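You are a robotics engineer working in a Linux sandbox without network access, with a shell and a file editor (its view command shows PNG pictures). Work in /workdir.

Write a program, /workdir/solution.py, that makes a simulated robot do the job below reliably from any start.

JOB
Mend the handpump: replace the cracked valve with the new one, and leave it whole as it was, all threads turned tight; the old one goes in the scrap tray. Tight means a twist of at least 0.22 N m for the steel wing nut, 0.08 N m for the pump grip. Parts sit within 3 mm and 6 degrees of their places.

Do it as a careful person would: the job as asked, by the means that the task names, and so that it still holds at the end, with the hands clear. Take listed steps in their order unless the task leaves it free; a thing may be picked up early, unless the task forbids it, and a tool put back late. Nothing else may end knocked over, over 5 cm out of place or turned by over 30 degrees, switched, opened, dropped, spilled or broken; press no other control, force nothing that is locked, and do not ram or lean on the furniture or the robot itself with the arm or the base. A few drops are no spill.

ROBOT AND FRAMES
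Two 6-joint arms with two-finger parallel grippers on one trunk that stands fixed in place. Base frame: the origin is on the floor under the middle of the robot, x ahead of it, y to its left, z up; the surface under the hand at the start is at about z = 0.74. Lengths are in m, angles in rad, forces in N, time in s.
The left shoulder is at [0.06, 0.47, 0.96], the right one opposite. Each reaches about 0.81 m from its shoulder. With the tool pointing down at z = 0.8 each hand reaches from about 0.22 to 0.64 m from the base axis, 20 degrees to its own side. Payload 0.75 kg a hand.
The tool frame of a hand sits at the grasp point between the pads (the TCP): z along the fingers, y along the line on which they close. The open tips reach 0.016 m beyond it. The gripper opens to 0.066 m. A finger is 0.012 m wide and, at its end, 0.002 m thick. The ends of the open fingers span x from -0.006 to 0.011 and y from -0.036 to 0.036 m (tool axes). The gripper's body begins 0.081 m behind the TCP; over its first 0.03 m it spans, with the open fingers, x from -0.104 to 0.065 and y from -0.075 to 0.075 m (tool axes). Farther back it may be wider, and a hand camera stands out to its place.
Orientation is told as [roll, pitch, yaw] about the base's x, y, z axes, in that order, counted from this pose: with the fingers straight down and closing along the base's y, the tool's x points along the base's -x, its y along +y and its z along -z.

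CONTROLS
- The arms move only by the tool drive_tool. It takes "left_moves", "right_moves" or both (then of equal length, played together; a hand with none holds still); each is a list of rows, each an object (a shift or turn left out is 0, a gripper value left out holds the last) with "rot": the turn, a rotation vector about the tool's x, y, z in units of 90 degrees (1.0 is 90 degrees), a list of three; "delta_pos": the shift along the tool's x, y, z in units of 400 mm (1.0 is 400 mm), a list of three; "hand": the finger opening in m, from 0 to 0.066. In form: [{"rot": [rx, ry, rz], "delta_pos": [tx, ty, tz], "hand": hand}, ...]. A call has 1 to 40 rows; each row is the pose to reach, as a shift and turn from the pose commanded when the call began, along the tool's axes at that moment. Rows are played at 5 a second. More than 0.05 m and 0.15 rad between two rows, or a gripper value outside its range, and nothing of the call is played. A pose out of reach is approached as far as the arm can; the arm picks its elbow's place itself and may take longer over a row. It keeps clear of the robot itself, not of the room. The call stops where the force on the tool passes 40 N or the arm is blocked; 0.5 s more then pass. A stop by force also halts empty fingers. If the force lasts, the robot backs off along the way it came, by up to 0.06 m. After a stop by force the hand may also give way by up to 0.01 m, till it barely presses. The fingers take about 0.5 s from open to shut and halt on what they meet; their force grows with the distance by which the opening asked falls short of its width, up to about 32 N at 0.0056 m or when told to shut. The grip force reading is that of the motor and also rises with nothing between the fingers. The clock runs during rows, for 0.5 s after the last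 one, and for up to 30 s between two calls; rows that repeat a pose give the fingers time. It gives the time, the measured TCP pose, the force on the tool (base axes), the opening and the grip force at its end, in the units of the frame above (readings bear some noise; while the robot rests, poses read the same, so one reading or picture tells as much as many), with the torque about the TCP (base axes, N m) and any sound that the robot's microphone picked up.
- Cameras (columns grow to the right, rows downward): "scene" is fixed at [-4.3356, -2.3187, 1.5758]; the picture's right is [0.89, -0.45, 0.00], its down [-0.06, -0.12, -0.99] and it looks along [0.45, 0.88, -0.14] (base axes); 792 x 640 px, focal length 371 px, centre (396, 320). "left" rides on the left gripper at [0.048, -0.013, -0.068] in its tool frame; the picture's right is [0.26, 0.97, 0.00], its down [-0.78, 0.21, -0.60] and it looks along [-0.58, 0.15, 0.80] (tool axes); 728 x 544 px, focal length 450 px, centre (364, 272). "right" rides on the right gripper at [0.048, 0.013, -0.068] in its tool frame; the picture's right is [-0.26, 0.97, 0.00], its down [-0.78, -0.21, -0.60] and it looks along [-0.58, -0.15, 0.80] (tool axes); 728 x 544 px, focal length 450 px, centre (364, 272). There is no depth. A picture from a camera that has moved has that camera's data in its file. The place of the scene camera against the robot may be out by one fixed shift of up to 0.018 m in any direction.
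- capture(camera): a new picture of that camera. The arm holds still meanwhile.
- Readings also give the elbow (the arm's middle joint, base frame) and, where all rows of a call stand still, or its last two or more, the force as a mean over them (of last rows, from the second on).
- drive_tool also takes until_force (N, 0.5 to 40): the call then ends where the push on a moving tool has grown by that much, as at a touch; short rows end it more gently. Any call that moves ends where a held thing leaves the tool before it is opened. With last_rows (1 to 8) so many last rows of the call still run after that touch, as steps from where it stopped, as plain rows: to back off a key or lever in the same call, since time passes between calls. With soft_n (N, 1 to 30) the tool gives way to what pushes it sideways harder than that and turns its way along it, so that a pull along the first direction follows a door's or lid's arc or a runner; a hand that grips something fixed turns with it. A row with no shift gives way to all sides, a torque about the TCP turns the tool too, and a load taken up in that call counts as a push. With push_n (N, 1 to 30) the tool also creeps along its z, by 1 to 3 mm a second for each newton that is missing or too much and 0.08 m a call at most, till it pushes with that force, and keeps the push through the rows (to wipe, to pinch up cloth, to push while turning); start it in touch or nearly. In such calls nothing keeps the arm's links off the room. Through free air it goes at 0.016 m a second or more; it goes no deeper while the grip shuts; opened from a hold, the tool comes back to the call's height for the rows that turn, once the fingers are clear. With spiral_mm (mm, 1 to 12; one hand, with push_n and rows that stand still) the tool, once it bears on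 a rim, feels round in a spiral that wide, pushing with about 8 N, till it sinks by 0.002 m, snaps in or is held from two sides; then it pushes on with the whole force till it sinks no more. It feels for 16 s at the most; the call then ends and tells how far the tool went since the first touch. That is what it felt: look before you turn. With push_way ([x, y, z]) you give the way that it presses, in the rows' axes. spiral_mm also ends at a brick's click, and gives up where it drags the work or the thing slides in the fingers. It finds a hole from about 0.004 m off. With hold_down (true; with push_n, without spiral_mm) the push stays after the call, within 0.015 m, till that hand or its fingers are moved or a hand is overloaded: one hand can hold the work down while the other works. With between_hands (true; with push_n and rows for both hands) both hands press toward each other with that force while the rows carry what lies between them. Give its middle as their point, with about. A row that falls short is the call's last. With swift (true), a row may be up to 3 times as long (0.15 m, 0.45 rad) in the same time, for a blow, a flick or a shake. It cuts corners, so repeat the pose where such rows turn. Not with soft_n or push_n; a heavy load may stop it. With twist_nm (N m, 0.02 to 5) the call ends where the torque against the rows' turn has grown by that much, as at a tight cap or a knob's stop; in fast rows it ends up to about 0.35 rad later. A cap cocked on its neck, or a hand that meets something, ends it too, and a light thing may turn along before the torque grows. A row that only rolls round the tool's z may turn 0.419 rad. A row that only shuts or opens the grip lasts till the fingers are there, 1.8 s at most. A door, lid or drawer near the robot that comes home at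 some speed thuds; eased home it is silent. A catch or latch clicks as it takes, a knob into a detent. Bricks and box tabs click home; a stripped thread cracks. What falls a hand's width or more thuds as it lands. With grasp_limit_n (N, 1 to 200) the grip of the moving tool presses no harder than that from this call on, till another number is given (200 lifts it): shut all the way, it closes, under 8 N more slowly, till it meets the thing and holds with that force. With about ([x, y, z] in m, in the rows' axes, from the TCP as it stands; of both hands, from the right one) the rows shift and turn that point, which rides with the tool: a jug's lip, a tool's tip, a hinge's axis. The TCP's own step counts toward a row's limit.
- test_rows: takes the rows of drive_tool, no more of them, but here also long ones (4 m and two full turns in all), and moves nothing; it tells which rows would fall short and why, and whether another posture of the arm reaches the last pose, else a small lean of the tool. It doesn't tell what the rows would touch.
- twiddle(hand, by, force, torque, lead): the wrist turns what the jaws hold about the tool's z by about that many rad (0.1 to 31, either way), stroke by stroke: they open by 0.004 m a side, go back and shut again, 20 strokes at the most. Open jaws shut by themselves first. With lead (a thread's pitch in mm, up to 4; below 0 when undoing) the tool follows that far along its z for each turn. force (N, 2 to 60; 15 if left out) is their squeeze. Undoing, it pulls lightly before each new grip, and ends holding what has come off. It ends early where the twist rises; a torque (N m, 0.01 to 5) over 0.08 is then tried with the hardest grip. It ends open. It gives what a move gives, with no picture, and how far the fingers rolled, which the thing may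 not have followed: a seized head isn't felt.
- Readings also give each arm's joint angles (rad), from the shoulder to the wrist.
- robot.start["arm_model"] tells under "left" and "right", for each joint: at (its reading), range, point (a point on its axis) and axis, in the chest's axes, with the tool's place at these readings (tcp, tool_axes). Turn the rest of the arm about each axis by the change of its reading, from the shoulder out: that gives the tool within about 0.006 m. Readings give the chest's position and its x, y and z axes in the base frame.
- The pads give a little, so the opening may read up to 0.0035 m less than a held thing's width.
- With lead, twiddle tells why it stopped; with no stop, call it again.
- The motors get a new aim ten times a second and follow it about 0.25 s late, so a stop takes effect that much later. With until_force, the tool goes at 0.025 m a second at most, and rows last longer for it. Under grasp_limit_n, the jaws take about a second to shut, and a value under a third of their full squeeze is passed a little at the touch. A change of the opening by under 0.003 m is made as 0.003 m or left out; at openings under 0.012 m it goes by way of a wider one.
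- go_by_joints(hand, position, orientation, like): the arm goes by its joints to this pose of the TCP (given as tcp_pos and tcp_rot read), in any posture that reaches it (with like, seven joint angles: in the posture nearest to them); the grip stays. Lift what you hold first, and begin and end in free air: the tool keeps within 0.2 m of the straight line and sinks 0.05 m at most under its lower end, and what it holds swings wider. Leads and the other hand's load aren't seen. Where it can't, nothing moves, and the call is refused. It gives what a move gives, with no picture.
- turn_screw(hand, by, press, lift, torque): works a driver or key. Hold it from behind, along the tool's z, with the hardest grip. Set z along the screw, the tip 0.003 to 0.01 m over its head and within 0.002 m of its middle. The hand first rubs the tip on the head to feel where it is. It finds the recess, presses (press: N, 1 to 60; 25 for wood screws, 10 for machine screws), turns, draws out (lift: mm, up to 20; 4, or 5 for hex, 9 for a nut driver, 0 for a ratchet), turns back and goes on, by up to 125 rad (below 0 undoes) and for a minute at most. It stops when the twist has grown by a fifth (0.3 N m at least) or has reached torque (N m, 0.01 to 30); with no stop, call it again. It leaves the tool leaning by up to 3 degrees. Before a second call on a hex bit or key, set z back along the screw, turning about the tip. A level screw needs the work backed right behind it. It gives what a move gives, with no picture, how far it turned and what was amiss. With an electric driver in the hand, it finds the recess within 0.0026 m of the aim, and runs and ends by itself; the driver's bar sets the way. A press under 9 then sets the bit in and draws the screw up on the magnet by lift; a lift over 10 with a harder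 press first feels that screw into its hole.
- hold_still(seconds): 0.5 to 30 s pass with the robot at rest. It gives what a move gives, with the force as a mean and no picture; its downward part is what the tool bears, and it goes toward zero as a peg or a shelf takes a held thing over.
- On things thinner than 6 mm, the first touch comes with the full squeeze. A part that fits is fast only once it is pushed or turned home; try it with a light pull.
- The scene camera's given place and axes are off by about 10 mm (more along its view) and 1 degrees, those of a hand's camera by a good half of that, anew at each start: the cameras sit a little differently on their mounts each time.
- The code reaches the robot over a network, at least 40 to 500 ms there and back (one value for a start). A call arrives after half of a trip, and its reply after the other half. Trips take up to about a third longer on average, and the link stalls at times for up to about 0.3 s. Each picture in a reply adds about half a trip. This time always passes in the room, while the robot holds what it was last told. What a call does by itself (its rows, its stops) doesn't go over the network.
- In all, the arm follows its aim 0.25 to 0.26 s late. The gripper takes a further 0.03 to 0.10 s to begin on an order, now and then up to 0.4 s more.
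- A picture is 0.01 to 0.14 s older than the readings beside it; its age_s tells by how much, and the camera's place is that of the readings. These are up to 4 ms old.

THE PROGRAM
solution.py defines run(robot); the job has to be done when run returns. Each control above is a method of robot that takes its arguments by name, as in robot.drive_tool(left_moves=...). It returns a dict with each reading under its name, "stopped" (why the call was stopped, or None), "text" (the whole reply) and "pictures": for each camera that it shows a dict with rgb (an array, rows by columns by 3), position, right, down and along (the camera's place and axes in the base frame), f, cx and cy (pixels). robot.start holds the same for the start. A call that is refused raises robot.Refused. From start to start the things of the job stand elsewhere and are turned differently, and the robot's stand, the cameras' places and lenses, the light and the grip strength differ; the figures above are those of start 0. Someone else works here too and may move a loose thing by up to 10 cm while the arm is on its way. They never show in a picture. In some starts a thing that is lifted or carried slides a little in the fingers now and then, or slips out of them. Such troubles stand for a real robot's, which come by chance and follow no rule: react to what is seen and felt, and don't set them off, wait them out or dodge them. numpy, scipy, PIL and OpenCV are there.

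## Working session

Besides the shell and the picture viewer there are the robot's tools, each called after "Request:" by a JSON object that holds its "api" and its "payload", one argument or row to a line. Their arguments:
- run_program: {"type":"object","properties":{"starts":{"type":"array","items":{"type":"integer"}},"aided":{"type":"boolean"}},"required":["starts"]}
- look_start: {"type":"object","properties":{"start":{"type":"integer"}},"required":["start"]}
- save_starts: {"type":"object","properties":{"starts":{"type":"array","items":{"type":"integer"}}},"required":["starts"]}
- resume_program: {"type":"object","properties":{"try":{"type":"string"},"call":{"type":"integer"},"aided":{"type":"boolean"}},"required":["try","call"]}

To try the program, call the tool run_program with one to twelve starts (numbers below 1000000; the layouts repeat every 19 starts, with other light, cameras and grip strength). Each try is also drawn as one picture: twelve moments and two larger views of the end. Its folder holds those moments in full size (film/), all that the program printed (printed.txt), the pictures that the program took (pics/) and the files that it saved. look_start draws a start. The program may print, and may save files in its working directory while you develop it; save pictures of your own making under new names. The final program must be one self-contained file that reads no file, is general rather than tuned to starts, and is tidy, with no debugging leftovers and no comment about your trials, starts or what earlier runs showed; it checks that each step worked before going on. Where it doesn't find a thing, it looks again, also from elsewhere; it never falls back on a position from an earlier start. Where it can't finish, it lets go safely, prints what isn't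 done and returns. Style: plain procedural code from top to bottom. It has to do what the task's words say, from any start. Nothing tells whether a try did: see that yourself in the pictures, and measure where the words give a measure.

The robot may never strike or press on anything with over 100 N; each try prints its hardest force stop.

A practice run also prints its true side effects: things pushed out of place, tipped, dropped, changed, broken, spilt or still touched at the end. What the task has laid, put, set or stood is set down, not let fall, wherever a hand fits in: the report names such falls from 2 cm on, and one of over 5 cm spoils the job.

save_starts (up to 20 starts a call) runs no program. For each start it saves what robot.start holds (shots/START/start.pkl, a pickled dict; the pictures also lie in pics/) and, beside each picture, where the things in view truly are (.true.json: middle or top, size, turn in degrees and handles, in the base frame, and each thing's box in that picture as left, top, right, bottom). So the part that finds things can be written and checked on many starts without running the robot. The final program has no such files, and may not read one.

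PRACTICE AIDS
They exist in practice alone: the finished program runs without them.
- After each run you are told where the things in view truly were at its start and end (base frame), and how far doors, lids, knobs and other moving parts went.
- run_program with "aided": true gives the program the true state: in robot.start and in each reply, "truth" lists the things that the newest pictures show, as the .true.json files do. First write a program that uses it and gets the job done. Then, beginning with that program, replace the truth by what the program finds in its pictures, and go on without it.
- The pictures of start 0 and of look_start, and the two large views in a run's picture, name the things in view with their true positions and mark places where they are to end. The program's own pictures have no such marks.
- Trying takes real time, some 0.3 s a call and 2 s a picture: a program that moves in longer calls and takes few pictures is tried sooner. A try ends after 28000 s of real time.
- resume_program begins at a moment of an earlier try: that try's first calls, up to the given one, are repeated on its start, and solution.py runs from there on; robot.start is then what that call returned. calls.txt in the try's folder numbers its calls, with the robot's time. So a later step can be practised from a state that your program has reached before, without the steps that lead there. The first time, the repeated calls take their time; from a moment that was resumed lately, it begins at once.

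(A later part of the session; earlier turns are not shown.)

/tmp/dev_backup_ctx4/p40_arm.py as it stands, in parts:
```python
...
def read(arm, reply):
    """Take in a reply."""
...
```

```bash
cd /workdir/runs; grep -v TRUTH 035_start18/log.txt | tail -50 | cut -c1-240
```

```text
   . l t=791.9 n=9 p=[ -4.53  61.2  199.39] gap=15.6 F=[0.1 0.  1.3] T=[0.09 0.05 0.  ] lag=[ 0.36 -0.34  0.1  -1.1  -0.39  0.99]  
home in [ 0.41 -0.58  1.51] [0. 0. 0. 0. 0. 0.]
   . l t=794.1 n=8 p=[ -5.16  61.38 198.09] gap=15.6 F=[ 0.8 -0.6  2.1] T=[0.03 0.03 0.03] lag=[ 0.11 -0.33 -0.08  0.37 -0.43 -0.61]  
home in [-0.07 -0.31  0.29] [ 0.06  0.06  0.3  -0.85 -0.15  0.61]
   . l t=795.9 n=6 p=[ -5.58  61.13 190.71] gap=15.4 F=[-4.2  2.6  7.2] T=[0.12 0.14 0.04] lag=[ 0.1  -0.16 -0.12  0.2  -0.41 -0.08]  
picture 65 left t=795.9
refit left nut 0.56 88 0.14 [ -0.98  59.85 170.49] yaw 100.2 moved [-1.34  0.64  0.35] [0.41 1.75 0.31]
refit left nut 0.2 23 0.13 [  5.    58.1  170.58] yaw 97.7 moved [-0.28 -0.26 -1.54] [-0.28  1.51 -1.83]
refit left nut 0.39 59 0.15 [ -4.07  59.8  170.86] yaw 99.3 moved [ 0.81 -0.32  1.4 ] [-2.08 -7.27 -0.31]
in left nut [-0.98 -0.15  1.09]
   . l t=797.9 n=2 p=[ -5.89  59.78 188.67] gap=30.4 F=[-0.6  0.5  0.4] T=[-0.02  0.    0.01] lag=[ 0.12 -0.36 -0.24  0.17  0.2  -0.13]  
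   . l t=799.5 n=5 p=[ -6.84  60.   231.97] gap=30.4 F=[ 0.2  0.3 -2.8] T=[-0.06 -0.04  0.01] lag=[ 0.3  -1.69 -0.92 -0.46 -0.41 -0.  ]  
picture 66 left t=799.5
sight 0.87 175 off [-0.21 -1.6  -0.2 ] 0.34
refit left nut 0.71 103 0.08 [  0.64  59.36 169.98] yaw 100.7 moved [ 0.64 -0.64  0.58] [0.21 0.16 0.72]
fork left nut 0.0 (np.float64(0.0), np.float64(-31.4541412086131))
Traceback (most recent call last):
  File "solution.py", line 2132, in run
    step(left)
    ~~~~^^^^^^
  File "solution.py", line 2097, in <lambda>
    ("screw on the left wing nut", lambda arm: screw_on(arm, "left nut")),
                                               ~~~~~~~~^^^^^^^^^^^^^^^^^
  File "solution.py", line 2074, in screw_on
    return run_down(arm, name)
  File "solution.py", line 1632, in run_down
    check_nut(arm, name, axes)
    ~~~~~~~~~^^^^^^^^^^^^^^^^^
  File "solution.py", line 1597, in check_nut
    raise_fork(arm, name, axes)
    ~~~~~~~~~~^^^^^^^^^^^^^^^^^
  File "solution.py", line 1558, in raise_fork
    if not any(send(arm, follow(arm, [joints] * 2)) for _ in range(3)):
           ~~~^^^^^^^^^^^^^^^^^^^^^^^^^^^^^^^^^^^^^^^^^^^^^^^^^^^^^^^^
  File "solution.py", line 1558, in <genexpr>
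    if not any(send(arm, follow(arm, [joints] * 2)) for _ in range(3)):
               ~~~~^^^^^^^^^^^^^^^^^^^^^^^^^^^^^^^^
  File "solution.py", line 678, in send
    reply = arm["robot"].drive_tool(**{arm["side"] + "_moves": rows}, **options)
Refused: row 1 steps farther than a row can; nothing moved

   leg [-0.01  0.06  0.23] 0.0
   . l t=803.9 n=21 p=[-16.52  60.52 275.54] gap=27.4 F=[ 3.  -2.4 -0.9] T=[0.08 0.04 0.03] lag=[ -33.22  -25.89  -29.09  176.37   60.08 -160.16]  ['left hand out of reach, approached as far as the arm can: row 7 (row 7: joint 4 at its end 
   leg [-0.01  0.07  0.27] 0.0
   . l t=812.8 n=34 p=[-186.19  317.58  360.36] gap=27.4 F=[ 0.3 -0.5 -2.4] T=[ 0.03 -0.02  0.07] lag=[-0.13 -0.71 -1.27  0.1   0.06 -0.48]  
```

```bash
cd /workdir/runs; for s in 0 12; do echo "=== $s"; grep -v TRUTH 035_start$s/log.txt | grep -B12 -A8 "force on the\|passed 40\|blocked" | grep -v "twist" | cut -c1-330 | head -70; done
```

```text
=== 0
   . l t=564.1 n=6 p=[-0.07  0.36 64.63] gap=12.6 F=[-0.3 -0.4  1.1] T=[ 0.04  0.01 -0.01] lag=[-0.32 -0.53 -0.21  0.26 -0.05 -0.31]  
in new valve [ 0.62 -0.31  5.54]
   . l t=565.3 n=3 p=[-0.35  0.85 59.64] gap=12.6 F=[-0.6  0.2  3.2] T=[0.08 0.02 0.  ] lag=[-0.31 -0.45 -0.37  0.29 -0.01 -0.35]  
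   . l t=566.6 n=2 p=[-2.25  1.34 58.04] gap=27.5 F=[-2.2  1.3  1.3] T=[0.09 0.03 0.02] lag=[-0.28 -0.59 -0.37 -0.09 -0.41 -0.07]  
   . l t=568.3 n=5 p=[ -1.87   2.44 100.57] gap=27.5 F=[ 0.7 -0.7 -1.8] T=[-0.01  0.   -0.05] lag=[-0.22 -2.41 -0.87 -0.13 -0.02  0.67]  
picture 50 left t=568.3
sight 0.75 344 off [ 1.35  0.73 -0.3 ] 0.61
refit new valve 0.79 182 0.03 [ 0.05  0.77 35.04] yaw 10.0 moved [0.05 0.77 0.04] [-0.76  0.24 -0.  ]
===== checkpoint 7 t=568.3
##### put back the cage
   leg [-0.    0.06  0.16] 0.0
   leg [-0.   0.   0.1] 0.0
   . l t=574.5 n=11 p=[-24.95  -0.03 114.14] gap=61.7 F=[ 0.8 -0.6 -3.8] T=[-0.05  0.21 -0.34] lag=[ -0.09 -24.46  48.15  -6.16 -16.47  18.75] stopped in row 4 (left hand): the force on the tool passed its limit at 48 N (the readings are from after the stop); the commanded pose is now the measured one ['stopped in row 4 (left ha
   leg [-0.08 -0.    0.12] 0.0
   leg [-0.02 -0.    0.11] 0.0
   . l t=577.1 n=10 p=[-33.91  -2.68 118.11] gap=60.8 F=[-6.6  1.9  1.1] T=[-0.02 -0.09  0.29] lag=[ -1.87 -21.61  43.48  -5.37 -11.97  18.8 ] stopped in row 3 (left hand): the force on the tool passed its limit at 40 N (the readings are from after the stop); the commanded pose is now the measured one ['stopped in row 3 (left ha
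   leg [-0.03 -0.    0.12] 0.0
   . l t=582.3 n=10 p=[-230.46  173.11  183.72] gap=65.5 F=[ 2.4 -1.8  0.3] T=[-0.03  0.01 -0.01] lag=[ 0.35 -0.99 -0.16 -0.13  0.25  0.77]  
picture 51 left t=582.3
refit cage 0.9 102 0.02 [-163.24  148.87    0.02] yaw 6.7 moved [ 0.03 -0.09  0.02] [-0.02  0.    0.  ]
   leg [-0.23  0.17  0.18] 0.0
   . l t=586.7 n=5 p=[-161.85  147.58   78.82] gap=61.6 F=[-1.4  2.2 -0.2] T=[-0.01  0.03 -0.05] lag=[-0.54 -0.06 -0.87  0.   -0.42  0.24]  
picture 52 left t=586.7
refit cage 0.91 187 0.04 [-163.45  148.85    0.18] yaw 6.7 moved [-0.21 -0.02  0.18] [-0.06 -0.01  0.  ]
=== 12
   . l t=1112.6 n=2 p=[ -9.54 -52.92 181.61] gap=26.3 F=[-16.6  14.5   7.4] T=[-0.1  -0.24  0.64] lag=[-0.1  -0.91 -1.48 -0.14 -2.84 -1.38]  
TWIST right nut -12.4 0.62 1.6
   . l t=1113.9 n=2 p=[-10.04 -51.75 181.66] gap=25.9 F=[-23.   20.9   6.8] T=[-0.15 -0.27  0.56] lag=[-0.02 -0.73 -1.78 -0.24 -2.92 -1.39]  
TWIST right nut -15.2 0.55 1.6
   . l t=1115.0 n=2 p=[ -9.66 -50.87 181.62] gap=25.9 F=[-12.9  12.2  10.6] T=[0.17 0.03 0.56] lag=[ 0.03 -0.57 -2.1  -0.16 -2.75 -1.38]  
TWIST right nut -18.1 0.53 1.6
   . l t=1116.0 n=2 p=[ -9.32 -49.92 181.48] gap=25.2 F=[-21.1  20.    7.5] T=[-0.14 -0.22  0.59] lag=[ 0.13 -0.58 -2.1  -0.18 -2.87 -1.45]  
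TWIST right nut -20.9 0.58 1.6
   . l t=1117.1 n=2 p=[ -9.22 -48.81 181.67] gap=25.2 F=[-23.5  23.3   6.3] T=[-0.15 -0.19  0.59] lag=[ 0.2  -0.53 -2.15 -0.15 -3.04 -1.61]  
TWIST right nut -23.6 0.59 1.6
   . l t=1118.1 n=2 p=[ -9.43 -47.77 181.79] gap=24.8 F=[-28.5  28.9   2.3] T=[-0.14 -0.17  0.55] lag=[ 0.25 -0.49 -2.18 -0.13 -3.28 -1.18]  
TWIST right nut -26.9 0.55 1.6
   . l t=1119.3 n=2 p=[-10.75 -46.76 181.99] gap=27.0 F=[-1.1  0.9  2. ] T=[ 0.03 -0.09  0.1 ] lag=[ 0.23 -0.66 -1.77 -0.16 -4.12 -1.99] stopped in row 2 (left hand): the force on the tool passed its limit at 40 N (the readings are from after the stop); the commanded pose is now the measured one ['stopped in row 2 (left hand): t
   . l t=1122.0 n=3 p=[ -7.12 -59.28 207.68] gap=28.1 F=[ 0.   0.9 -2.2] T=[-0.05 -0.02 -0.01] lag=[ 0.23 -2.11 -1.23 -0.21  0.01  0.57]  
picture 81 left t=1122.0
sight 0.73 138 off [ 0.88  2.36 -1.72] 2.05
refit right nut 0.33 52 0.12 [ -0.26 -59.92 160.8 ] yaw 69.4 moved [-0.26  0.08 -1.2 ] [0.19 0.05 7.97]
likely [(0.73, array([-0.  , -0.06])), (0.54, array([-0.  , -0.06])), (0.49, array([-0.  , -0.06])), (0.49, array([-0.  , -0.06]))]
refit right nut 0.34 55 0.12 [ -0.27 -59.92 160.81] yaw 69.5 moved [-0.27  0.08 -1.19] [0.19 0.04 8.12]
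refit right nut 0.79 140 0.04 [ -0.95 -59.25 162.1 ] yaw 130.2 moved [ 0.05 -0.25 -0.9 ] [ 0.27  0.21 -1.82]
   . l t=1127.4 n=12 p=[ -1.43 -58.59 183.51] gap=28.1 F=[-3.1  2.9 -2.6] T=[-0.07  0.    0.08] lag=[-0.3  -0.79 -0.61  0.05  0.05 -0.75]  
```

```bash
cd /workdir/runs; for s in 0 1 2 3 4 5 6 8 10 12 14; do python - <<E
import re
L=open('035_start$s/log.txt').read().split('\n')
i0=[i for i,l in enumerate(L) if l.startswith('##### tighten')][0]
print('== start $s'); out=''
for i in range(i0,len(L)):
    l=L[i]
    if l.startswith('TWIST'):
        w=l.split(); m=re.search(r'F=\[\s*(\S+)\s+(\S+)\s+(\S+)\s*\]',L[i-1]); F=sum(float(x)**2 for x in m.groups())**.5
        out+=f' {float(w[3]):.0f}:{w[4]}({F:.0f})'
    elif l.startswith('stroke'):
        w=l.split(); out+=f'\n {w[1]} turn {w[3]} tw {float(w[7]):.2f} >'
    elif l.startswith('refit') and 'nut' in l and float(l.split()[3])>0.5:
        m=re.search(r'\[\s*(\S+)\s+(\S+)\s+(\S+)\s*\] yaw (\S+)',l); out+=f' [z{float(m.group(3))-162:.1f} y{float(m.group(4)):.0f}]'
    elif 'stopped in' in l and 'torque' not in l and 'twist' not in l: out+=' STOP:'+l.split('hand):')[1][:30]
print(out)
E
done > /tmp/tw.txt; wc /tmp/tw.txt; head -c 14000 /tmp/tw.txt
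```

```text
  111  2764 26614 /tmp/tw.txt
== start 0
 [z0.1 y-20]
 right turn -97.0 tw 0.11 > [z0.3 y-116]
 right turn -97.0 tw 0.06 > [z-0.3 y139]
 right turn -97.0 tw 0.10 > [z0.2 y43]
 right turn -97.0 tw 0.14 > [z-1.4 y-52]
 right turn -6.0 tw 0.02 > 27:0.18(3) 25:0.26(4) 22:0.29(3) 19:0.3(1) 16:0.38(3) 14:0.4(8) 11:0.4(3) 8:0.46(2) 5:0.52(2) 2:0.44(3) -0:0.52(3) -3:0.59(5) -6:0.65(3) -8:0.62(3) -11:0.68(6) -14:0.71(5) -17:0.76(5) -20:0.77(3) -22:0.85(2) -25:0.89(3) -28:0.89(4) -31:0.98(3) -34:1.01(3) -37:1.02(3) -39:1.06(4) -42:1.13(6) -44:1.34(10) -46:1.33(11) -48:1.31(8) -50:1.38(11) -51:1.36(7) -53:1.38(13) -54:1.45(6) -55:1.47(7) -56:1.54(11) -57:1.51(10) -60:0.57(7) -63:0.55(11) -66:0.48(7) -68:0.49(9) -71:0.4(15) -74:0.36(8) -77:0.22(12) -81:0.19(19) -83:0.13(15) -86:0.13(16) -89:0.22(18) -92:0.05(8) -95:0.09(3) -98:0.07(4) -101:0.1(3) -104:0.13(2) -106:0.08(3) -109:0.1(3) -112:0.1(7) -115:0.06(3) -118:0.06(3) -121:0.09(8) -123:0.1(6) -127:0.12(6) -129:0.1(4) -132:0.1(5) -135:0.11(7) -138:0.06(6) -141:0.06(7) -143:0.07(8) -146:0.17(6) -149:0.14(11) -152:0.07(5) -155:0.08(5) -158:0.09(5) -160:0.08(5) -163:0.09(4) -166:0.11(6) -170:0.08(7) [z-0.7 y43]
 right turn -4.0 tw 0.03 > -55:0.47(5) -57:0.75(6) -60:0.93(3) -62:1.21(6) -66:0.18(9) -69:0.11(6) -72:0.07(1) -75:0.12(4) -78:0.09(2) -81:0.07(3) -84:0.09(6) -86:0.06(3) -89:0.1(6) -92:0.11(7) -95:0.09(5) -98:0.18(3) -101:0.1(7) -104:0.06(8) -107:0.06(5) -109:0.09(5) -112:0.06(2) -115:0.06(3) -118:0.05(9) -121:0.04(5) -123:0.06(3) -126:0.03(3) -129:0.05(5) -132:0.06(4) -135:0.02(3) -138:0.06(1) -141:0.07(6) -143:0.03(3) -146:0.03(4) -149:0.06(4) -152:0.06(7) -155:0.04(4) -158:0.05(6) -161:0.07(3) -163:0.05(5) -166:0.04(4) -169:0.06(5) [z-0.6 y58] [z-0.6 y26] [z1.0 y130]
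 right turn -19.0 tw 0.10 > -55:0.5(5) -57:1.09(2) -59:1.36(8) -60:1.46(4) -62:1.51(3) -62:1.42(7) -63:1.61(3) [z-0.5 y36] [z0.3 y-18]
 left turn -2.0 tw 0.07 > 52:0.25(4) 49:0.34(6) 46:0.35(3) 44:0.39(4) 41:0.35(2) 38:0.38(2) 35:0.34(5) 32:0.36(5) 29:0.28(2) 26:0.39(5) 23:0.41(3) 21:0.38(2) 18:0.4(7) 15:0.44(4) 12:0.4(3) 9:0.48(3) 6:0.4(3) 4:0.51(4) 1:0.54(3) -2:0.56(6) -5:0.51(4) -8:0.51(4) -11:0.55(3) -14:0.55(6) -16:0.58(5) -19:0.54(4) -22:0.56(3) -25:0.62(4) -27:0.58(5) -30:0.56(4) -33:0.59(4) -36:0.56(4) -39:0.59(5) -42:0.65(3) -45:0.64(6) -47:0.66(4) -50:0.66(2) -53:0.65(2) -56:0.69(3) -59:0.64(3) -62:0.7(3) -64:0.7(3) -67:0.72(3) -70:0.69(2) -73:0.71(5) -76:0.76(5) -79:0.69(8) -82:0.73(6) -84:0.77(9) -87:0.71(4) -90:0.81(6) -93:0.84(2) -96:0.78(4) -99:0.76(3) -101:0.81(5) -104:0.83(5) -107:0.87(3) -110:0.84(3) -113:0.82(5) -116:0.87(6) -118:0.88(5) -121:0.89(6) -124:0.92(8) -127:0.87(8) -130:0.86(10) -133:0.88(4) -136:0.85(8) -138:0.95(9) -141:0.93(9) -144:0.94(6) -147:0.95(7) -150:1.01(4) -152:0.98(7) -155:1.01(9) -158:1.06(9) -161:1.0(10) -164:1.02(9) -167:1.02(10) -170:1.04(10) [z0.5 y122]
 left turn -1.0 tw 0.09 > 14:0.83(6) 10:0.79(3) 9:1.03(3) 6:1.08(3) 3:0.99(2) -0:1.08(6) -3:1.15(3) -6:1.15(6) -8:1.19(2) -10:1.18(2) -13:1.18(4) -16:1.2(3) -18:1.16(6) -20:1.23(5) -22:1.2(3) -25:1.21(4) -27:1.18(5) -29:1.26(4) -32:1.28(5) -34:1.25(5) -36:1.22(6) -38:1.24(4) -40:1.26(8) -42:1.24(8) -44:1.21(9) -47:1.24(7) -49:1.3(6) -50:1.36(6) -52:1.33(4) -54:1.36(5) -56:1.33(8) -57:1.41(6) -58:1.99(9) [z0.1 y58] [z-0.4 y38]
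 right turn -0.0 tw 0.27 > -56:0.54(4) -56:0.66(0) STOP: the held thing left the tool; [z-0.4 y37]
== start 1
 [z-1.1 y-69]
 right turn -97.0 tw 0.08 > [z0.4 y-174]
 right turn -97.0 tw 0.09 > [z0.4 y88]
 right turn -97.0 tw 0.18 > [z-0.4 y-11]
 right turn -8.0 tw 0.07 > 65:0.23(3) 63:0.29(3) 60:0.35(9) 57:0.34(5) 54:0.35(1) 52:0.4(2) 49:0.45(5) 46:0.5(4) 43:0.52(6) 40:0.5(6) 38:0.58(2) 35:0.64(5) 32:0.7(4) 29:0.71(3) 27:0.79(3) 24:0.8(9) 21:0.81(3) 18:0.78(3) 16:0.9(9) 11:0.29(6) 9:0.27(12) 6:0.24(13) 3:0.31(12) 0:0.26(18) -3:0.34(17) -6:0.31(14) -8:0.32(10) -11:0.35(20) -14:0.32(20) -17:0.35(23) -20:0.38(26) -22:0.35(16) -25:0.44(22) -28:0.41(25) -31:0.37(26) -34:0.35(25) -37:0.35(21) -40:0.31(23) -43:0.23(20) -46:0.25(21) -49:0.23(19) -52:0.24(23) -54:0.16(20) -57:0.17(24) -60:0.12(15) -63:0.1(24) -66:0.09(19) -69:0.12(12) -72:0.07(17) -75:0.07(16) -78:0.1(13) -80:0.09(18) -83:0.02(21) -86:0.03(13) -89:0.0(20) -92:0.04(20) -94:0.02(12) -98:0.0(8) -100:0.03(10) -103:0.08(11) -106:0.05(8) -109:0.06(7) -112:0.07(10) -115:0.04(7) -118:0.05(7) -120:0.07(14) -124:0.04(6) -126:0.07(6) -129:0.06(6) -132:0.07(5) -135:0.08(1) -138:0.06(4) -141:0.06(2) -143:0.04(7) -146:0.04(7) -149:0.05(6) -152:0.05(7) -155:0.07(8) -158:0.06(2) -160:0.06(3) -163:0.06(3) -166:0.08(1) -169:0.07(1) [z-1.4 y112]
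 right turn -1.0 tw 0.09 > 15:0.31(1) 13:0.76(2) 11:1.02(3) 9:0.98(7) 6:1.19(3) 4:1.16(3) 2:1.26(7) -0:1.3(7) -2:1.37(5) -4:1.38(4) -5:1.41(4) -7:1.09(2) -9:1.41(3) -10:1.52(7) -11:1.51(7) -12:1.53(9) -13:1.55(6) -14:1.58(10) -14:1.63(7) [z0.1 y89] [z-0.1 y-93]
 left turn -2.0 tw 0.00 > -26:0.37(3) -27:0.5(2) -28:0.55(7) -29:0.53(1) -30:0.59(2) -31:0.54(3) -32:0.59(2) -33:0.64(3) -34:0.58(2) -34:0.64(3) -35:0.59(4) -36:0.65(4) [z0.2 y-105] [z0.1 y89]
 right turn -6.0 tw 0.00 > -13:0.11(6) -15:0.22(2) -18:0.2(7) -21:0.09(13) -24:0.24(8) -26:0.32(11) -29:0.32(10) -32:0.36(9) -35:0.23(15) -37:0.35(12) -41:0.33(17) -43:0.27(9) -46:0.22(15) -49:0.25(11) -52:0.24(13) -55:0.22(12) -58:0.2(9) -61:0.18(13) -64:0.19(14) -66:0.15(16) -69:0.12(16) -72:0.1(18) -75:0.14(16) -78:0.11(12) -81:0.14(13) -84:0.05(14) -87:0.15(11) -89:0.16(13) -92:0.12(14) -95:0.27(13) -97:0.49(8) -99:0.98(10) [z-0.2 y89]
== start 2
 [z0.5 y99]
 right turn -97.0 tw 0.12 > [z-0.1 y4]
 right turn -97.0 tw 0.12 > [z-0.2 y-95]
 right turn -97.0 tw 0.11 > [z-0.4 y160]
 right turn -40.0 tw 0.08 > 12:0.21(2) 9:0.25(3) 6:0.28(8) 4:0.34(3) 1:0.35(4) -2:0.39(6) -5:0.41(4) -8:0.49(2) -10:0.51(1) -13:0.53(2) -16:0.55(3) -19:0.61(1) -22:0.62(7) -24:0.65(6) -27:0.72(7) -30:0.75(7) -32:0.83(4) -35:0.83(2) -38:0.85(7) -41:0.87(9) -44:0.94(4) -46:1.05(3) -49:1.03(2) -52:1.05(3) -54:1.14(4) -57:1.08(4) -60:1.24(4) -62:1.21(4) -64:1.3(4) -66:1.33(4) -68:1.32(4) -70:1.3(4) -72:1.22(4) -74:1.45(3) -75:1.52(3) -76:1.49(4) -77:1.48(5) -78:1.49(5) -78:1.52(4) -80:1.55(5) -80:1.54(9) -81:1.55(10) -82:1.57(9) -83:1.57(11) -84:1.59(5) -85:1.63(9) STOP: the held thing left the tool; [z-0.6 y28] [z1.1 y27]
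 left turn -2.0 tw 0.02 > 85:0.27(1) 83:0.39(2) 81:0.4(2) 78:0.34(1) 76:0.36(1) 73:0.34(1) 70:0.39(1) 67:0.41(3) 64:0.32(3) 62:0.33(3) 58:0.36(3) 56:0.43(3) 52:0.42(3) 50:0.38(3) 47:0.42(4) 44:0.46(6) 42:0.47(3) 39:0.47(4) 36:0.46(5) 33:0.49(4) 30:0.5(4) 27:0.49(3) 24:0.54(4) 22:0.5(4) 19:0.51(5) 16:0.53(4) 13:0.55(5) 10:0.53(4) 7:0.56(5) 4:0.54(6) 1:0.65(3) -1:0.57(6) -4:0.56(3) -7:0.63(4) -10:0.63(4) -13:0.65(3) -16:0.66(2) -19:0.64(4) -21:0.65(3) -24:0.64(6) -27:0.59(2) -30:0.65(4) -33:0.62(2) -35:0.68(3) -38:0.65(3) -41:0.72(3) -44:0.71(5) -47:0.72(2) -50:0.69(1) -52:0.76(4) -55:0.74(3) -58:0.74(4) -61:0.68(4) -64:0.64(3) -67:0.71(4) -69:0.77(3) -73:0.74(2) -75:0.78(3) -78:0.74(3) -81:0.81(3) -84:0.79(4) -86:0.85(3) -89:0.82(4) -92:0.85(5) -95:0.85(7) -98:0.87(5) -101:0.89(6) -104:0.88(5) -106:0.95(5) -109:0.93(6) -112:0.94(5) -115:0.98(5) -118:0.97(6) -120:1.0(6) -124:0.99(6) -126:0.99(9) -129:1.0(5) -132:1.03(5) -134:1.08(5) -137:1.07(6) -140:1.01(7) -143:1.06(6) -146:1.07(9) -149:1.06(5) -152:1.08(5) -155:1.08(6) -157:1.07(5) -160:1.08(8) -163:1.14(9) -166:1.13(8) -168:1.12(8) [z-0.1 y135]
 left turn -1.0 tw 0.13 > 14:0.73(4) 12:1.11(4) 9:1.01(3) 7:1.18(3) 4:1.13(3) 2:1.2(3) -1:1.15(4) -4:1.09(4) -6:1.21(5) -8:1.19(5) -11:1.19(1) -14:1.25(4) -15:1.17(2) -18:1.27(6) -20:1.31(3) -22:1.28(2) -24:1.33(4) -25:1.32(4) -27:1.34(5) -29:1.33(5) -31:1.33(6) -32:1.34(5) -34:1.35(3) -36:1.4(8) -37:1.33(4) -39:1.37(4) -40:1.34(3) -42:1.32(5) -44:1.41(4) -45:1.35(6) -47:1.38(5) -48:1.37(4) -50:1.41(6) -51:1.34(4) -53:1.38(6) -54:1.43(4) -55:1.44(3) -57:1.43(2) -58:1.46(3) -59:1.45(3) -60:1.47(2) -61:1.47(3) -62:1.5(5) -63:1.5(4) -64:1.51(6) -65:1.5(6) -66:1.54(5) -66:1.95(5) [z-0.5 y60] [z-0.3 y30]
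 right turn -1.0 tw 0.12 > 101:0.91(8) [z-0.5 y30]
== start 3
 [z0.8 y79]
 right turn -97.0 tw 0.06 > [z0.4 y-22]
 right turn -97.0 tw 0.08 > [z2.5 y-120]
 right turn -97.0 tw 0.11 > [z0.2 y143]
 right turn -97.0 tw 0.06 > [z-0.4 y44]
 right turn -97.0 tw 0.11 > [z-1.1 y-56]
 right turn -70.0 tw 0.07 > -48:0.25(1) -51:0.22(1) -54:0.22(1) -56:0.25(7) -59:0.25(6) -62:0.23(7) -65:0.24(8) -68:0.23(6) -70:0.24(7) -74:0.28(5) -76:0.24(8) -79:0.24(4) -82:0.33(7) -85:0.32(5) -88:0.3(9) -91:0.31(5) -93:0.34(3) -96:0.35(3) -99:0.32(4) -102:0.36(8) -105:0.35(3) -107:0.42(6) -110:0.38(8) -113:0.41(5) -116:0.41(1) -119:0.41(9) -122:0.42(5) -124:0.45(5) -127:0.49(9) -130:0.5(5) -133:0.5(9) -136:0.53(6) -138:0.56(9) -142:0.54(6) -144:0.57(9) -147:0.61(5) -150:0.65(9) -153:0.64(5) -155:0.68(9) -158:0.69(5) -161:0.72(9) -164:0.73(6) -167:0.7(4) -170:0.76(2) [z-1.6 y114]
 right turn -0.0 tw 0.03 > 12:0.68(5) 9:0.78(2) 6:0.85(3) 5:1.66(4) [z-1.2 y109] [z1.0 y168]
 left turn -2.0 tw 0.12 > 51:0.41(2) 50:0.42(2) 47:0.4(5) 44:0.43(4) 41:0.42(5) 38:0.43(3) 36:0.43(3) 32:0.44(2) 30:0.4(4) 27:0.47(2) 24:0.49(3) 21:0.47(3) 18:0.3(3) 16:0.29(3) 13:0.33(3) 10:0.3(5) 7:0.33(4) 4:0.33(4) 1:0.35(4) -2:0.29(4) -4:0.33(4) -8:0.32(3) -10:0.32(4) -13:0.35(1) -16:0.32(3) -19:0.37(4) -22:0.36(3) -25:0.35(5) -27:0.37(1) -31:0.36(1) -33:0.38(4) -36:0.33(1) -39:0.38(1) -42:0.38(2) -44:0.36(3) -47:0.37(2) -50:0.37(2) -53:0.37(3) -56:0.36(3) -59:0.33(5) -61:0.37(5) -65:0.36(4) -68:0.36(5) -70:0.36(5) -73:0.42(5) -76:0.37(3) -79:0.4(7) -82:0.39(8) -85:0.38(4) -87:0.42(4) -90:0.38(4) -93:0.38(4) -96:0.35(8) -99:0.37(4) -102:0.43(4) -104:0.48(5) -107:0.55(4) -110:0.6(7) -113:0.65(3) -115:0.82(5) -117:0.82(6) -120:0.86(4) -123:0.9(4) -125:0.96(4) -128:1.04(5) -131:1.07(5) -134:1.15(5) -136:1.21(5) -138:1.18(6) -141:1.26(4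) -143:1.26(4) -145:1.32(5) -147:1.39(5) -148:1.37(4) -150:1.37(4) -151:1.39(4) -153:1.44(4) -154:1.48(4) -155:1.43(4) -156:1.5(4) -157:1.49(9) -158:1.53(3) -158:1.51(4) -159:1.53(4) -160:1.57(5) -162:1.6(4) -162:1.6(8) [z0.4 y-46] [z-1.8 y108]
 right turn -1.0 tw 0.05 > 6:0.72(4) [z-1.6 y109]
== start 4
 [z0.5 y-102]
 right turn -97.0 tw 0.11 > [z-0.2 y156]
 right turn -97.0 tw 0.11 > [z-0.2 y59]
 right turn -80.0 tw 0.02 > -142:0.26(1) -144:0.27(2) -147:0.31(1) -150:0.34(2) -153:0.4(2) -155:0.42(2) -158:0.45(1) -161:0.51(2) -164:0.5(2) -166:0.51(2) -169:0.59(2) [z-0.4 y-48]
 right turn -0.0 tw 0.06 > 10:0.51(3) 8:0.56(2) 5:0.6(2) 2:0.63(3) -1:0.7(2) -4:0.65(4) -6:0.83(2) -9:0.76(3) -11:0.79(3) -14:0.99(4) -16:1.05(3) -18:1.05(4) -21:1.01(2) -24:1.11(4) -27:1.2(4) -29:1.24(6) -31:1.23(3) -33:1.22(3) -36:1.32(4) -38:1.31(4) -39:1.34(4) -41:1.34(4) -42:1.48(3) -43:1.46(6) -44:1.55(4) -45:1.49(4) -46:1.55(3) -47:1.58(4) -48:1.63(5) [z-0.3 y-103] [z1.1 y-85]
 left turn -2.0 tw 0.01 > -42:0.29(1) -44:0.42(1) -46:0.4(2) -48:0.39(1) -51:0.39(1) -54:0.43(2) -57:0.5(1) -60:0.43(1) -63:0.44(1) -65:0.42(2) -68:0.5(3) -71:0.47(3) -74:0.45(3) -77:0.51(3) -80:0.51(4) -82:0.49(3) -85:0.54(6) -88:0.55(2) -91:0.52(4) -94:0.57(3) -96:0.56(3) -99:0.64(4) -102:0.62(3) -105:0.61(4) -108:0.6(3) -111:0.64(2) -114:0.68(3) -116:0.71(3) -119:0.73(3) -122:0.7(2) -125:0.68(4) -128:0.71(3) -130:0.73(4) -133:0.73(2) -136:0.77(3) -139:0.76(3) -142:0.77(3) -145:0.82(2) -148:0.81(2) -150:0.79(3) -154:0.83(3) -156:0.83(3) -159:0.85(3) -162:0.82(2) -164:0.86(3) -167:0.86(2) [z0.5 y149]
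 left turn -1.0 tw 0.13 > 13:0.54(3) 11:0.59(3) 8:0.82(3) 5:0.89(2) 2:0.89(2) -0:0.89(4) -3:0.92(4) -6:0.95(4) -9:0.98(3) -12:0.98(5) -14:0.99(3) -17:0.99(4) -20:1.04(4) -23:1.05(3) -26:1.01(6) -29:1.07(3) -31:1.09(3) -34:1.07(3) -37:1.14(4) -40:1.07(5) -42:1.19(3) -45:1.15(3) -48:1.16(3) -50:1.17(3) -53:1.15(4) -55:1.25(3) -58:1.23(4) -60:1.18(3) -62:1.29(3) -64:1.41(3) -64:1.63(4) STOP: the held thing left the tool; [z0.5 y77] [z-0.4 y-100]
 right turn -3.0 tw 0.01 > -45:0.4(3) -46:0.67(3) [z-0.3 y-101]
== start 5
 [z0.2 y43]
 right turn -97.0 tw 0.09 > [z-0.3 y-57]
 right turn -97.0 tw 0.07 > [z-0.3 y-154]
 right turn -58.0 tw 0.04 > 35:0.22(4) 33:0.28(5) 30:0.26(5) 28:0.31(4) 25:0.38(1) 22:0.41(4) 20:0.41(2) 16:0.47(6) 14:0.51(6) 11:0.56(3) 8:0.59(5) 5:0.61(7) 3:0.68(6) -0:0.74(4) -3:0.73(5) -6:0.78(4) -8:0.87(3) -11:0.88(2) -14:0.97(2) -17:1.0(4) -20:1.05(2) -22:1.09(4) -25:1.12(6) -28:1.21(3) -30:1.0(5) -33:1.25(4) -35:1.27(5) -37:1.34(5) -38:1.31(3) -40:1.35(6) -42:1.34(8) -43:1.43(4) -44:1.46(3) -45:1.51(4) -46:1.45(5) -47:1.54(3) -48:1.55(5) -49:1.56(6) -50:1.57(5) -51:1.55(7) -52:1.58(5) -53:1.59(4) -54:1.59(2) -54:1.65(4) [z-0.5 y61] [z0.4 y-73]
 left turn -2.0 tw 0.02 > -18:0.26(4) -20:0.35(1) -23:0.37(2) -26:0.37(1) -29:0.35(3) -32:0.4(3) -34:0.41(3) -37:0.43(3) -40:0.48(3) -43:0.4(3) -46:0.45(3) -49:0.5(2) -52:0.48(4) -54:0.45(5) -57:0.46(2) -60:0.5(2) -63:0.48(4) -66:0.5(5) -69:0.53(6) -72:0.52(6) -74:0.57(3) -77:0.52(4) -80:0.56(5) -83:0.58(2) -86:0.57(3) -88:0.56(5) -91:0.55(2) -94:0.56(6) -97:0.6(6) -100:0.64(2) -102:0.64(4) -105:0.65(3) -108:0.6(4) -111:0.63(7) -114:0.62(4) -117:0.65(4) -119:0.74(5) -122:0.66(8) -125:0.72(4) -128:0.68(7) -131:0.69(3) -134:0.72(4) -136:0.73(4) -139:0.74(4) -142:0.73(4) -145:0.75(6) -148:0.75(4) -151:0.79(4) -153:0.82(5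) -157:0.81(4) -159:0.81(4) -162:0.83(3) -165:0.83(6) -168:0.86(6) [z-0.4 y137]
 left turn -1.0 tw 0.15 > 14:0.75(4) 11:0.81(3) 8:0.84(6) 5:0.84(5) 3:0.89(4) -0:0.82(2) -3:0.91(3) -6:0.93(3) -9:0.98(3) -11:0.95(2) -14:0.97(2) -17:0.82(2) -20:0.99(2) -23:1.0(3) -26:0.99(6) -28:1.02(3) -31:1.07(3) -34:1.05(2) -37:1.07(2) -40:1.11(3) -42:1.13(2) -45:1.12(3) -48:1.17(3) -50:1.18(5) -53:1.13(4) -55:1.18(4) -58:1.22(4) -60:1.09(3) -63:1.25(6) -65:1.22(4) -67:1.45(3) -68:1.82(4) STOP: the held thing left the tool; [z0.0 y60] [z-0.4 y62]
 right turn -1.0 tw 0.07 > -51:0.42(6) -52:0.68(2) [z-0.5 y62]
== start 6
 [z0.7 y-101]
 right turn -97.0 tw 0.10 > [z-0.4 y158]
 right turn -97.0 tw 0.12 > [z0.3 y56]
 right turn -80.0 tw 0.12 > -129:0.18(3) -132:0.24(6) -134:0.19(6) -137:0.26(6) -140:0.29(4) -143:0.32(5) -146:0.36(3) -148:0.35(7) -151:0.41(2) -154:
```

```bash
cd /workdir/runs; awk '/##### tighten/{f=1} f' 035_start2/log.txt | grep "TRUTH steel\|TRUTH pump cover\|TRUTH spout\|^picture\|^stroke" | cut -c1-140 | head -70; grep "TRUTH steel\|TRUTH pump cover\|TRUTH spout\|TRUTH pump barrel" 035_start2/log.txt | head -5; python - <<'E'
import json
d=json.load(open('/workdir/shots/2/pics/'+[f for f in __import__('os').listdir('/workdir/shots/2/pics') if f.endswith('left.true.json')][0]))
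print(json.dumps(d)[:2500])
E
```

```text
picture 76 left t=989.4
      TRUTH spout head [0.467, 0.2, 0.875] yaw -90.0 tilt 0 [0.858, 0.893]
      TRUTH pump cover [0.49, 0.2, 0.903] yaw -90.0 tilt 0 [0.893, 0.914]
      TRUTH steel wing nut [0.49, 0.14, 0.914] yaw 8.0 tilt 0 [0.903, 0.924]
stroke right nut -97.0 height 0.1229123112548642 twist 0.12281158110673847
picture 77 left t=1003.6
      TRUTH spout head [0.467, 0.2, 0.875] yaw -90.0 tilt 0 [0.858, 0.893]
      TRUTH pump cover [0.49, 0.2, 0.903] yaw -90.0 tilt 0 [0.893, 0.914]
      TRUTH steel wing nut [0.49, 0.14, 0.913] yaw -86.0 tilt 0 [0.902, 0.924]
stroke right nut -97.0 height 0.0 twist 0.11993188707753123
picture 78 left t=1020.7
      TRUTH spout head [0.467, 0.2, 0.875] yaw -90.0 tilt 0 [0.858, 0.893]
      TRUTH pump cover [0.49, 0.2, 0.903] yaw -90.0 tilt 0 [0.893, 0.914]
      TRUTH steel wing nut [0.49, 0.14, 0.913] yaw 175.0 tilt 0 [0.902, 0.924]
stroke right nut -97.0 height 0.0 twist 0.11152855796055142
picture 79 left t=1034.9
      TRUTH spout head [0.467, 0.2, 0.876] yaw -90.0 tilt 1 [0.858, 0.894]
      TRUTH pump cover [0.49, 0.2, 0.904] yaw -90.0 tilt 1 [0.893, 0.915]
      TRUTH steel wing nut [0.49, 0.14, 0.912] yaw 71.0 tilt 0 [0.902, 0.923]
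stroke right nut -40.0 height 0.0 twist 0.08261233741484543
picture 80 left t=1103.0
      TRUTH spout head [0.467, 0.199, 0.876] yaw -89.0 tilt 1 [0.857, 0.894]
      TRUTH pump cover [0.49, 0.199, 0.904] yaw -89.0 tilt 1 [0.892, 0.915]
      TRUTH steel wing nut [0.49, 0.14, 0.912] yaw -62.0 tilt 1 [0.901, 0.923]
picture 81 left t=1113.6
      TRUTH spout head [0.467, 0.199, 0.876] yaw -89.0 tilt 1 [0.857, 0.894]
      TRUTH pump cover [0.49, 0.199, 0.904] yaw -89.0 tilt 1 [0.892, 0.915]
      TRUTH steel wing nut [0.49, 0.26, 0.914] yaw -62.0 tilt 0 [0.903, 0.925]
stroke left nut -2.0 height 1.0714171097373715 twist 0.022852430261012618
picture 82 left t=1222.9
      TRUTH spout head [0.467, 0.2, 0.876] yaw -90.0 tilt 0 [0.858, 0.893]
      TRUTH pump cover [0.491, 0.199, 0.904] yaw -90.0 tilt 0 [0.893, 0.914]
      TRUTH steel wing nut [0.49, 0.26, 0.913] yaw 46.0 tilt 0 [0.902, 0.924]
stroke left nut -1.0 height 0.0 twist 0.12998424506779246
picture 83 left t=1286.1
      TRUTH spout head [0.467, 0.2, 0.875] yaw -90.0 tilt 0 [0.858, 0.893]
      TRUTH pump cover [0.491, 0.2, 0.903] yaw -90.0 tilt 0 [0.893, 0.914]
      TRUTH steel wing nut [0.49, 0.26, 0.913] yaw -31.0 tilt 0 [0.902, 0.924]
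picture 84 left t=1295.1
      TRUTH spout head [0.467, 0.2, 0.875] yaw -90.0 tilt 0 [0.858, 0.893]
      TRUTH pump cover [0.491, 0.2, 0.903] yaw -90.0 tilt 0 [0.893, 0.914]
      TRUTH steel wing nut [0.49, 0.14, 0.912] yaw -60.0 tilt 0 [0.902, 0.923]
stroke right nut -1.0 height 0.0 twist 0.12015053981388807
picture 85 left t=1306.2
      TRUTH spout head [0.467, 0.2, 0.875] yaw -90.0 tilt 0 [0.858, 0.893]
      TRUTH pump cover [0.491, 0.2, 0.903] yaw -90.0 tilt 0 [0.893, 0.914]
      TRUTH steel wing nut [0.49, 0.14, 0.912] yaw -60.0 tilt 0 [0.902, 0.923]
picture 86 left t=1316.8
      TRUTH spout head [0.467, 0.2, 0.875] yaw -90.0 tilt 0 [0.858, 0.893]
      TRUTH pump cover [0.491, 0.2, 0.903] yaw -90.0 tilt 0 [0.893, 0.914]
      TRUTH steel wing nut [0.49, 0.26, 0.913] yaw -31.0 tilt 0 [0.902, 0.924]
      TRUTH steel wing nut [0.49, 0.14, 0.912] yaw -60.0 tilt 0 [0.902, 0.923]
      TRUTH pump barrel [0.49, 0.2, 0.82] yaw -90.0 tilt 0 [0.775, 0.865]
      TRUTH spout head [0.467, 0.2, 0.875] yaw -90.0 tilt 0 [0.858, 0.893]
      TRUTH pump cover [0.49, 0.2, 0.903] yaw -90.0 tilt 0 [0.893, 0.914]
      TRUTH steel wing nut [0.49, 0.26, 0.913] yaw -90.0 tilt 0 [0.902, 0.923]
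      TRUTH steel wing nut [0.49, 0.14, 0.913] yaw -90.0 tilt 0 [0.902, 0.923]
{"time_s": 0.0, "things": [{"name": "new valve", "centre": [0.299, 0.103, 0.751], "size": [0.041, 0.041, 0.023], "yaw": 49.0, "tilt": 0, "foot_top_z": [0.74, 0.763]}, {"name": "pump barrel", "centre": [0.49, 0.2, 0.82], "size": [0.058, 0.058, 0.09], "yaw": -90.0, "tilt": 0, "foot_top_z": [0.775, 0.865], "box": [251, 194, 288, 260]}, {"name": "spout head", "centre": [0.467, 0.2, 0.875], "size": [0.142, 0.114, 0.035], "yaw": -90.0, "tilt": 0, "foot_top_z": [0.858, 0.893], "box": [222, 182, 321, 292]}, {"name": "pump cover", "centre": [0.49, 0.2, 0.903], "size": [0.148, 0.068, 0.021], "yaw": -90.0, "tilt": 0, "foot_top_z": [0.893, 0.914], "box": [207, 252, 329, 345]}, {"name": "steel wing nut", "centre": [0.49, 0.26, 0.913], "size": [0.042, 0.018, 0.022], "yaw": -90.0, "tilt": 0, "foot_top_z": [0.902, 0.923], "box": [269, 310, 329, 347]}, {"name": "pump grip", "centre": [0.49, 0.2, 0.948], "size": [0.022, 0.09, 0.033], "yaw": -90.0, "tilt": 0, "foot_top_z": [0.932, 0.965], "box": [172, 284, 224, 408]}, {"name": "scrap", "top": [0.505, -0.087, 0.744], "size": [0.124, 0.094], "yaw": 25.0}, {"name": "scrap tray", "centre": [0.505, -0.087, 0.755], "size": [0.13, 0.1, 0.03], "yaw": 25.0, "tilt": 0, "foot_top_z": [0.74, 0.77], "box": [0, 117, 38, 208]}]}
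```

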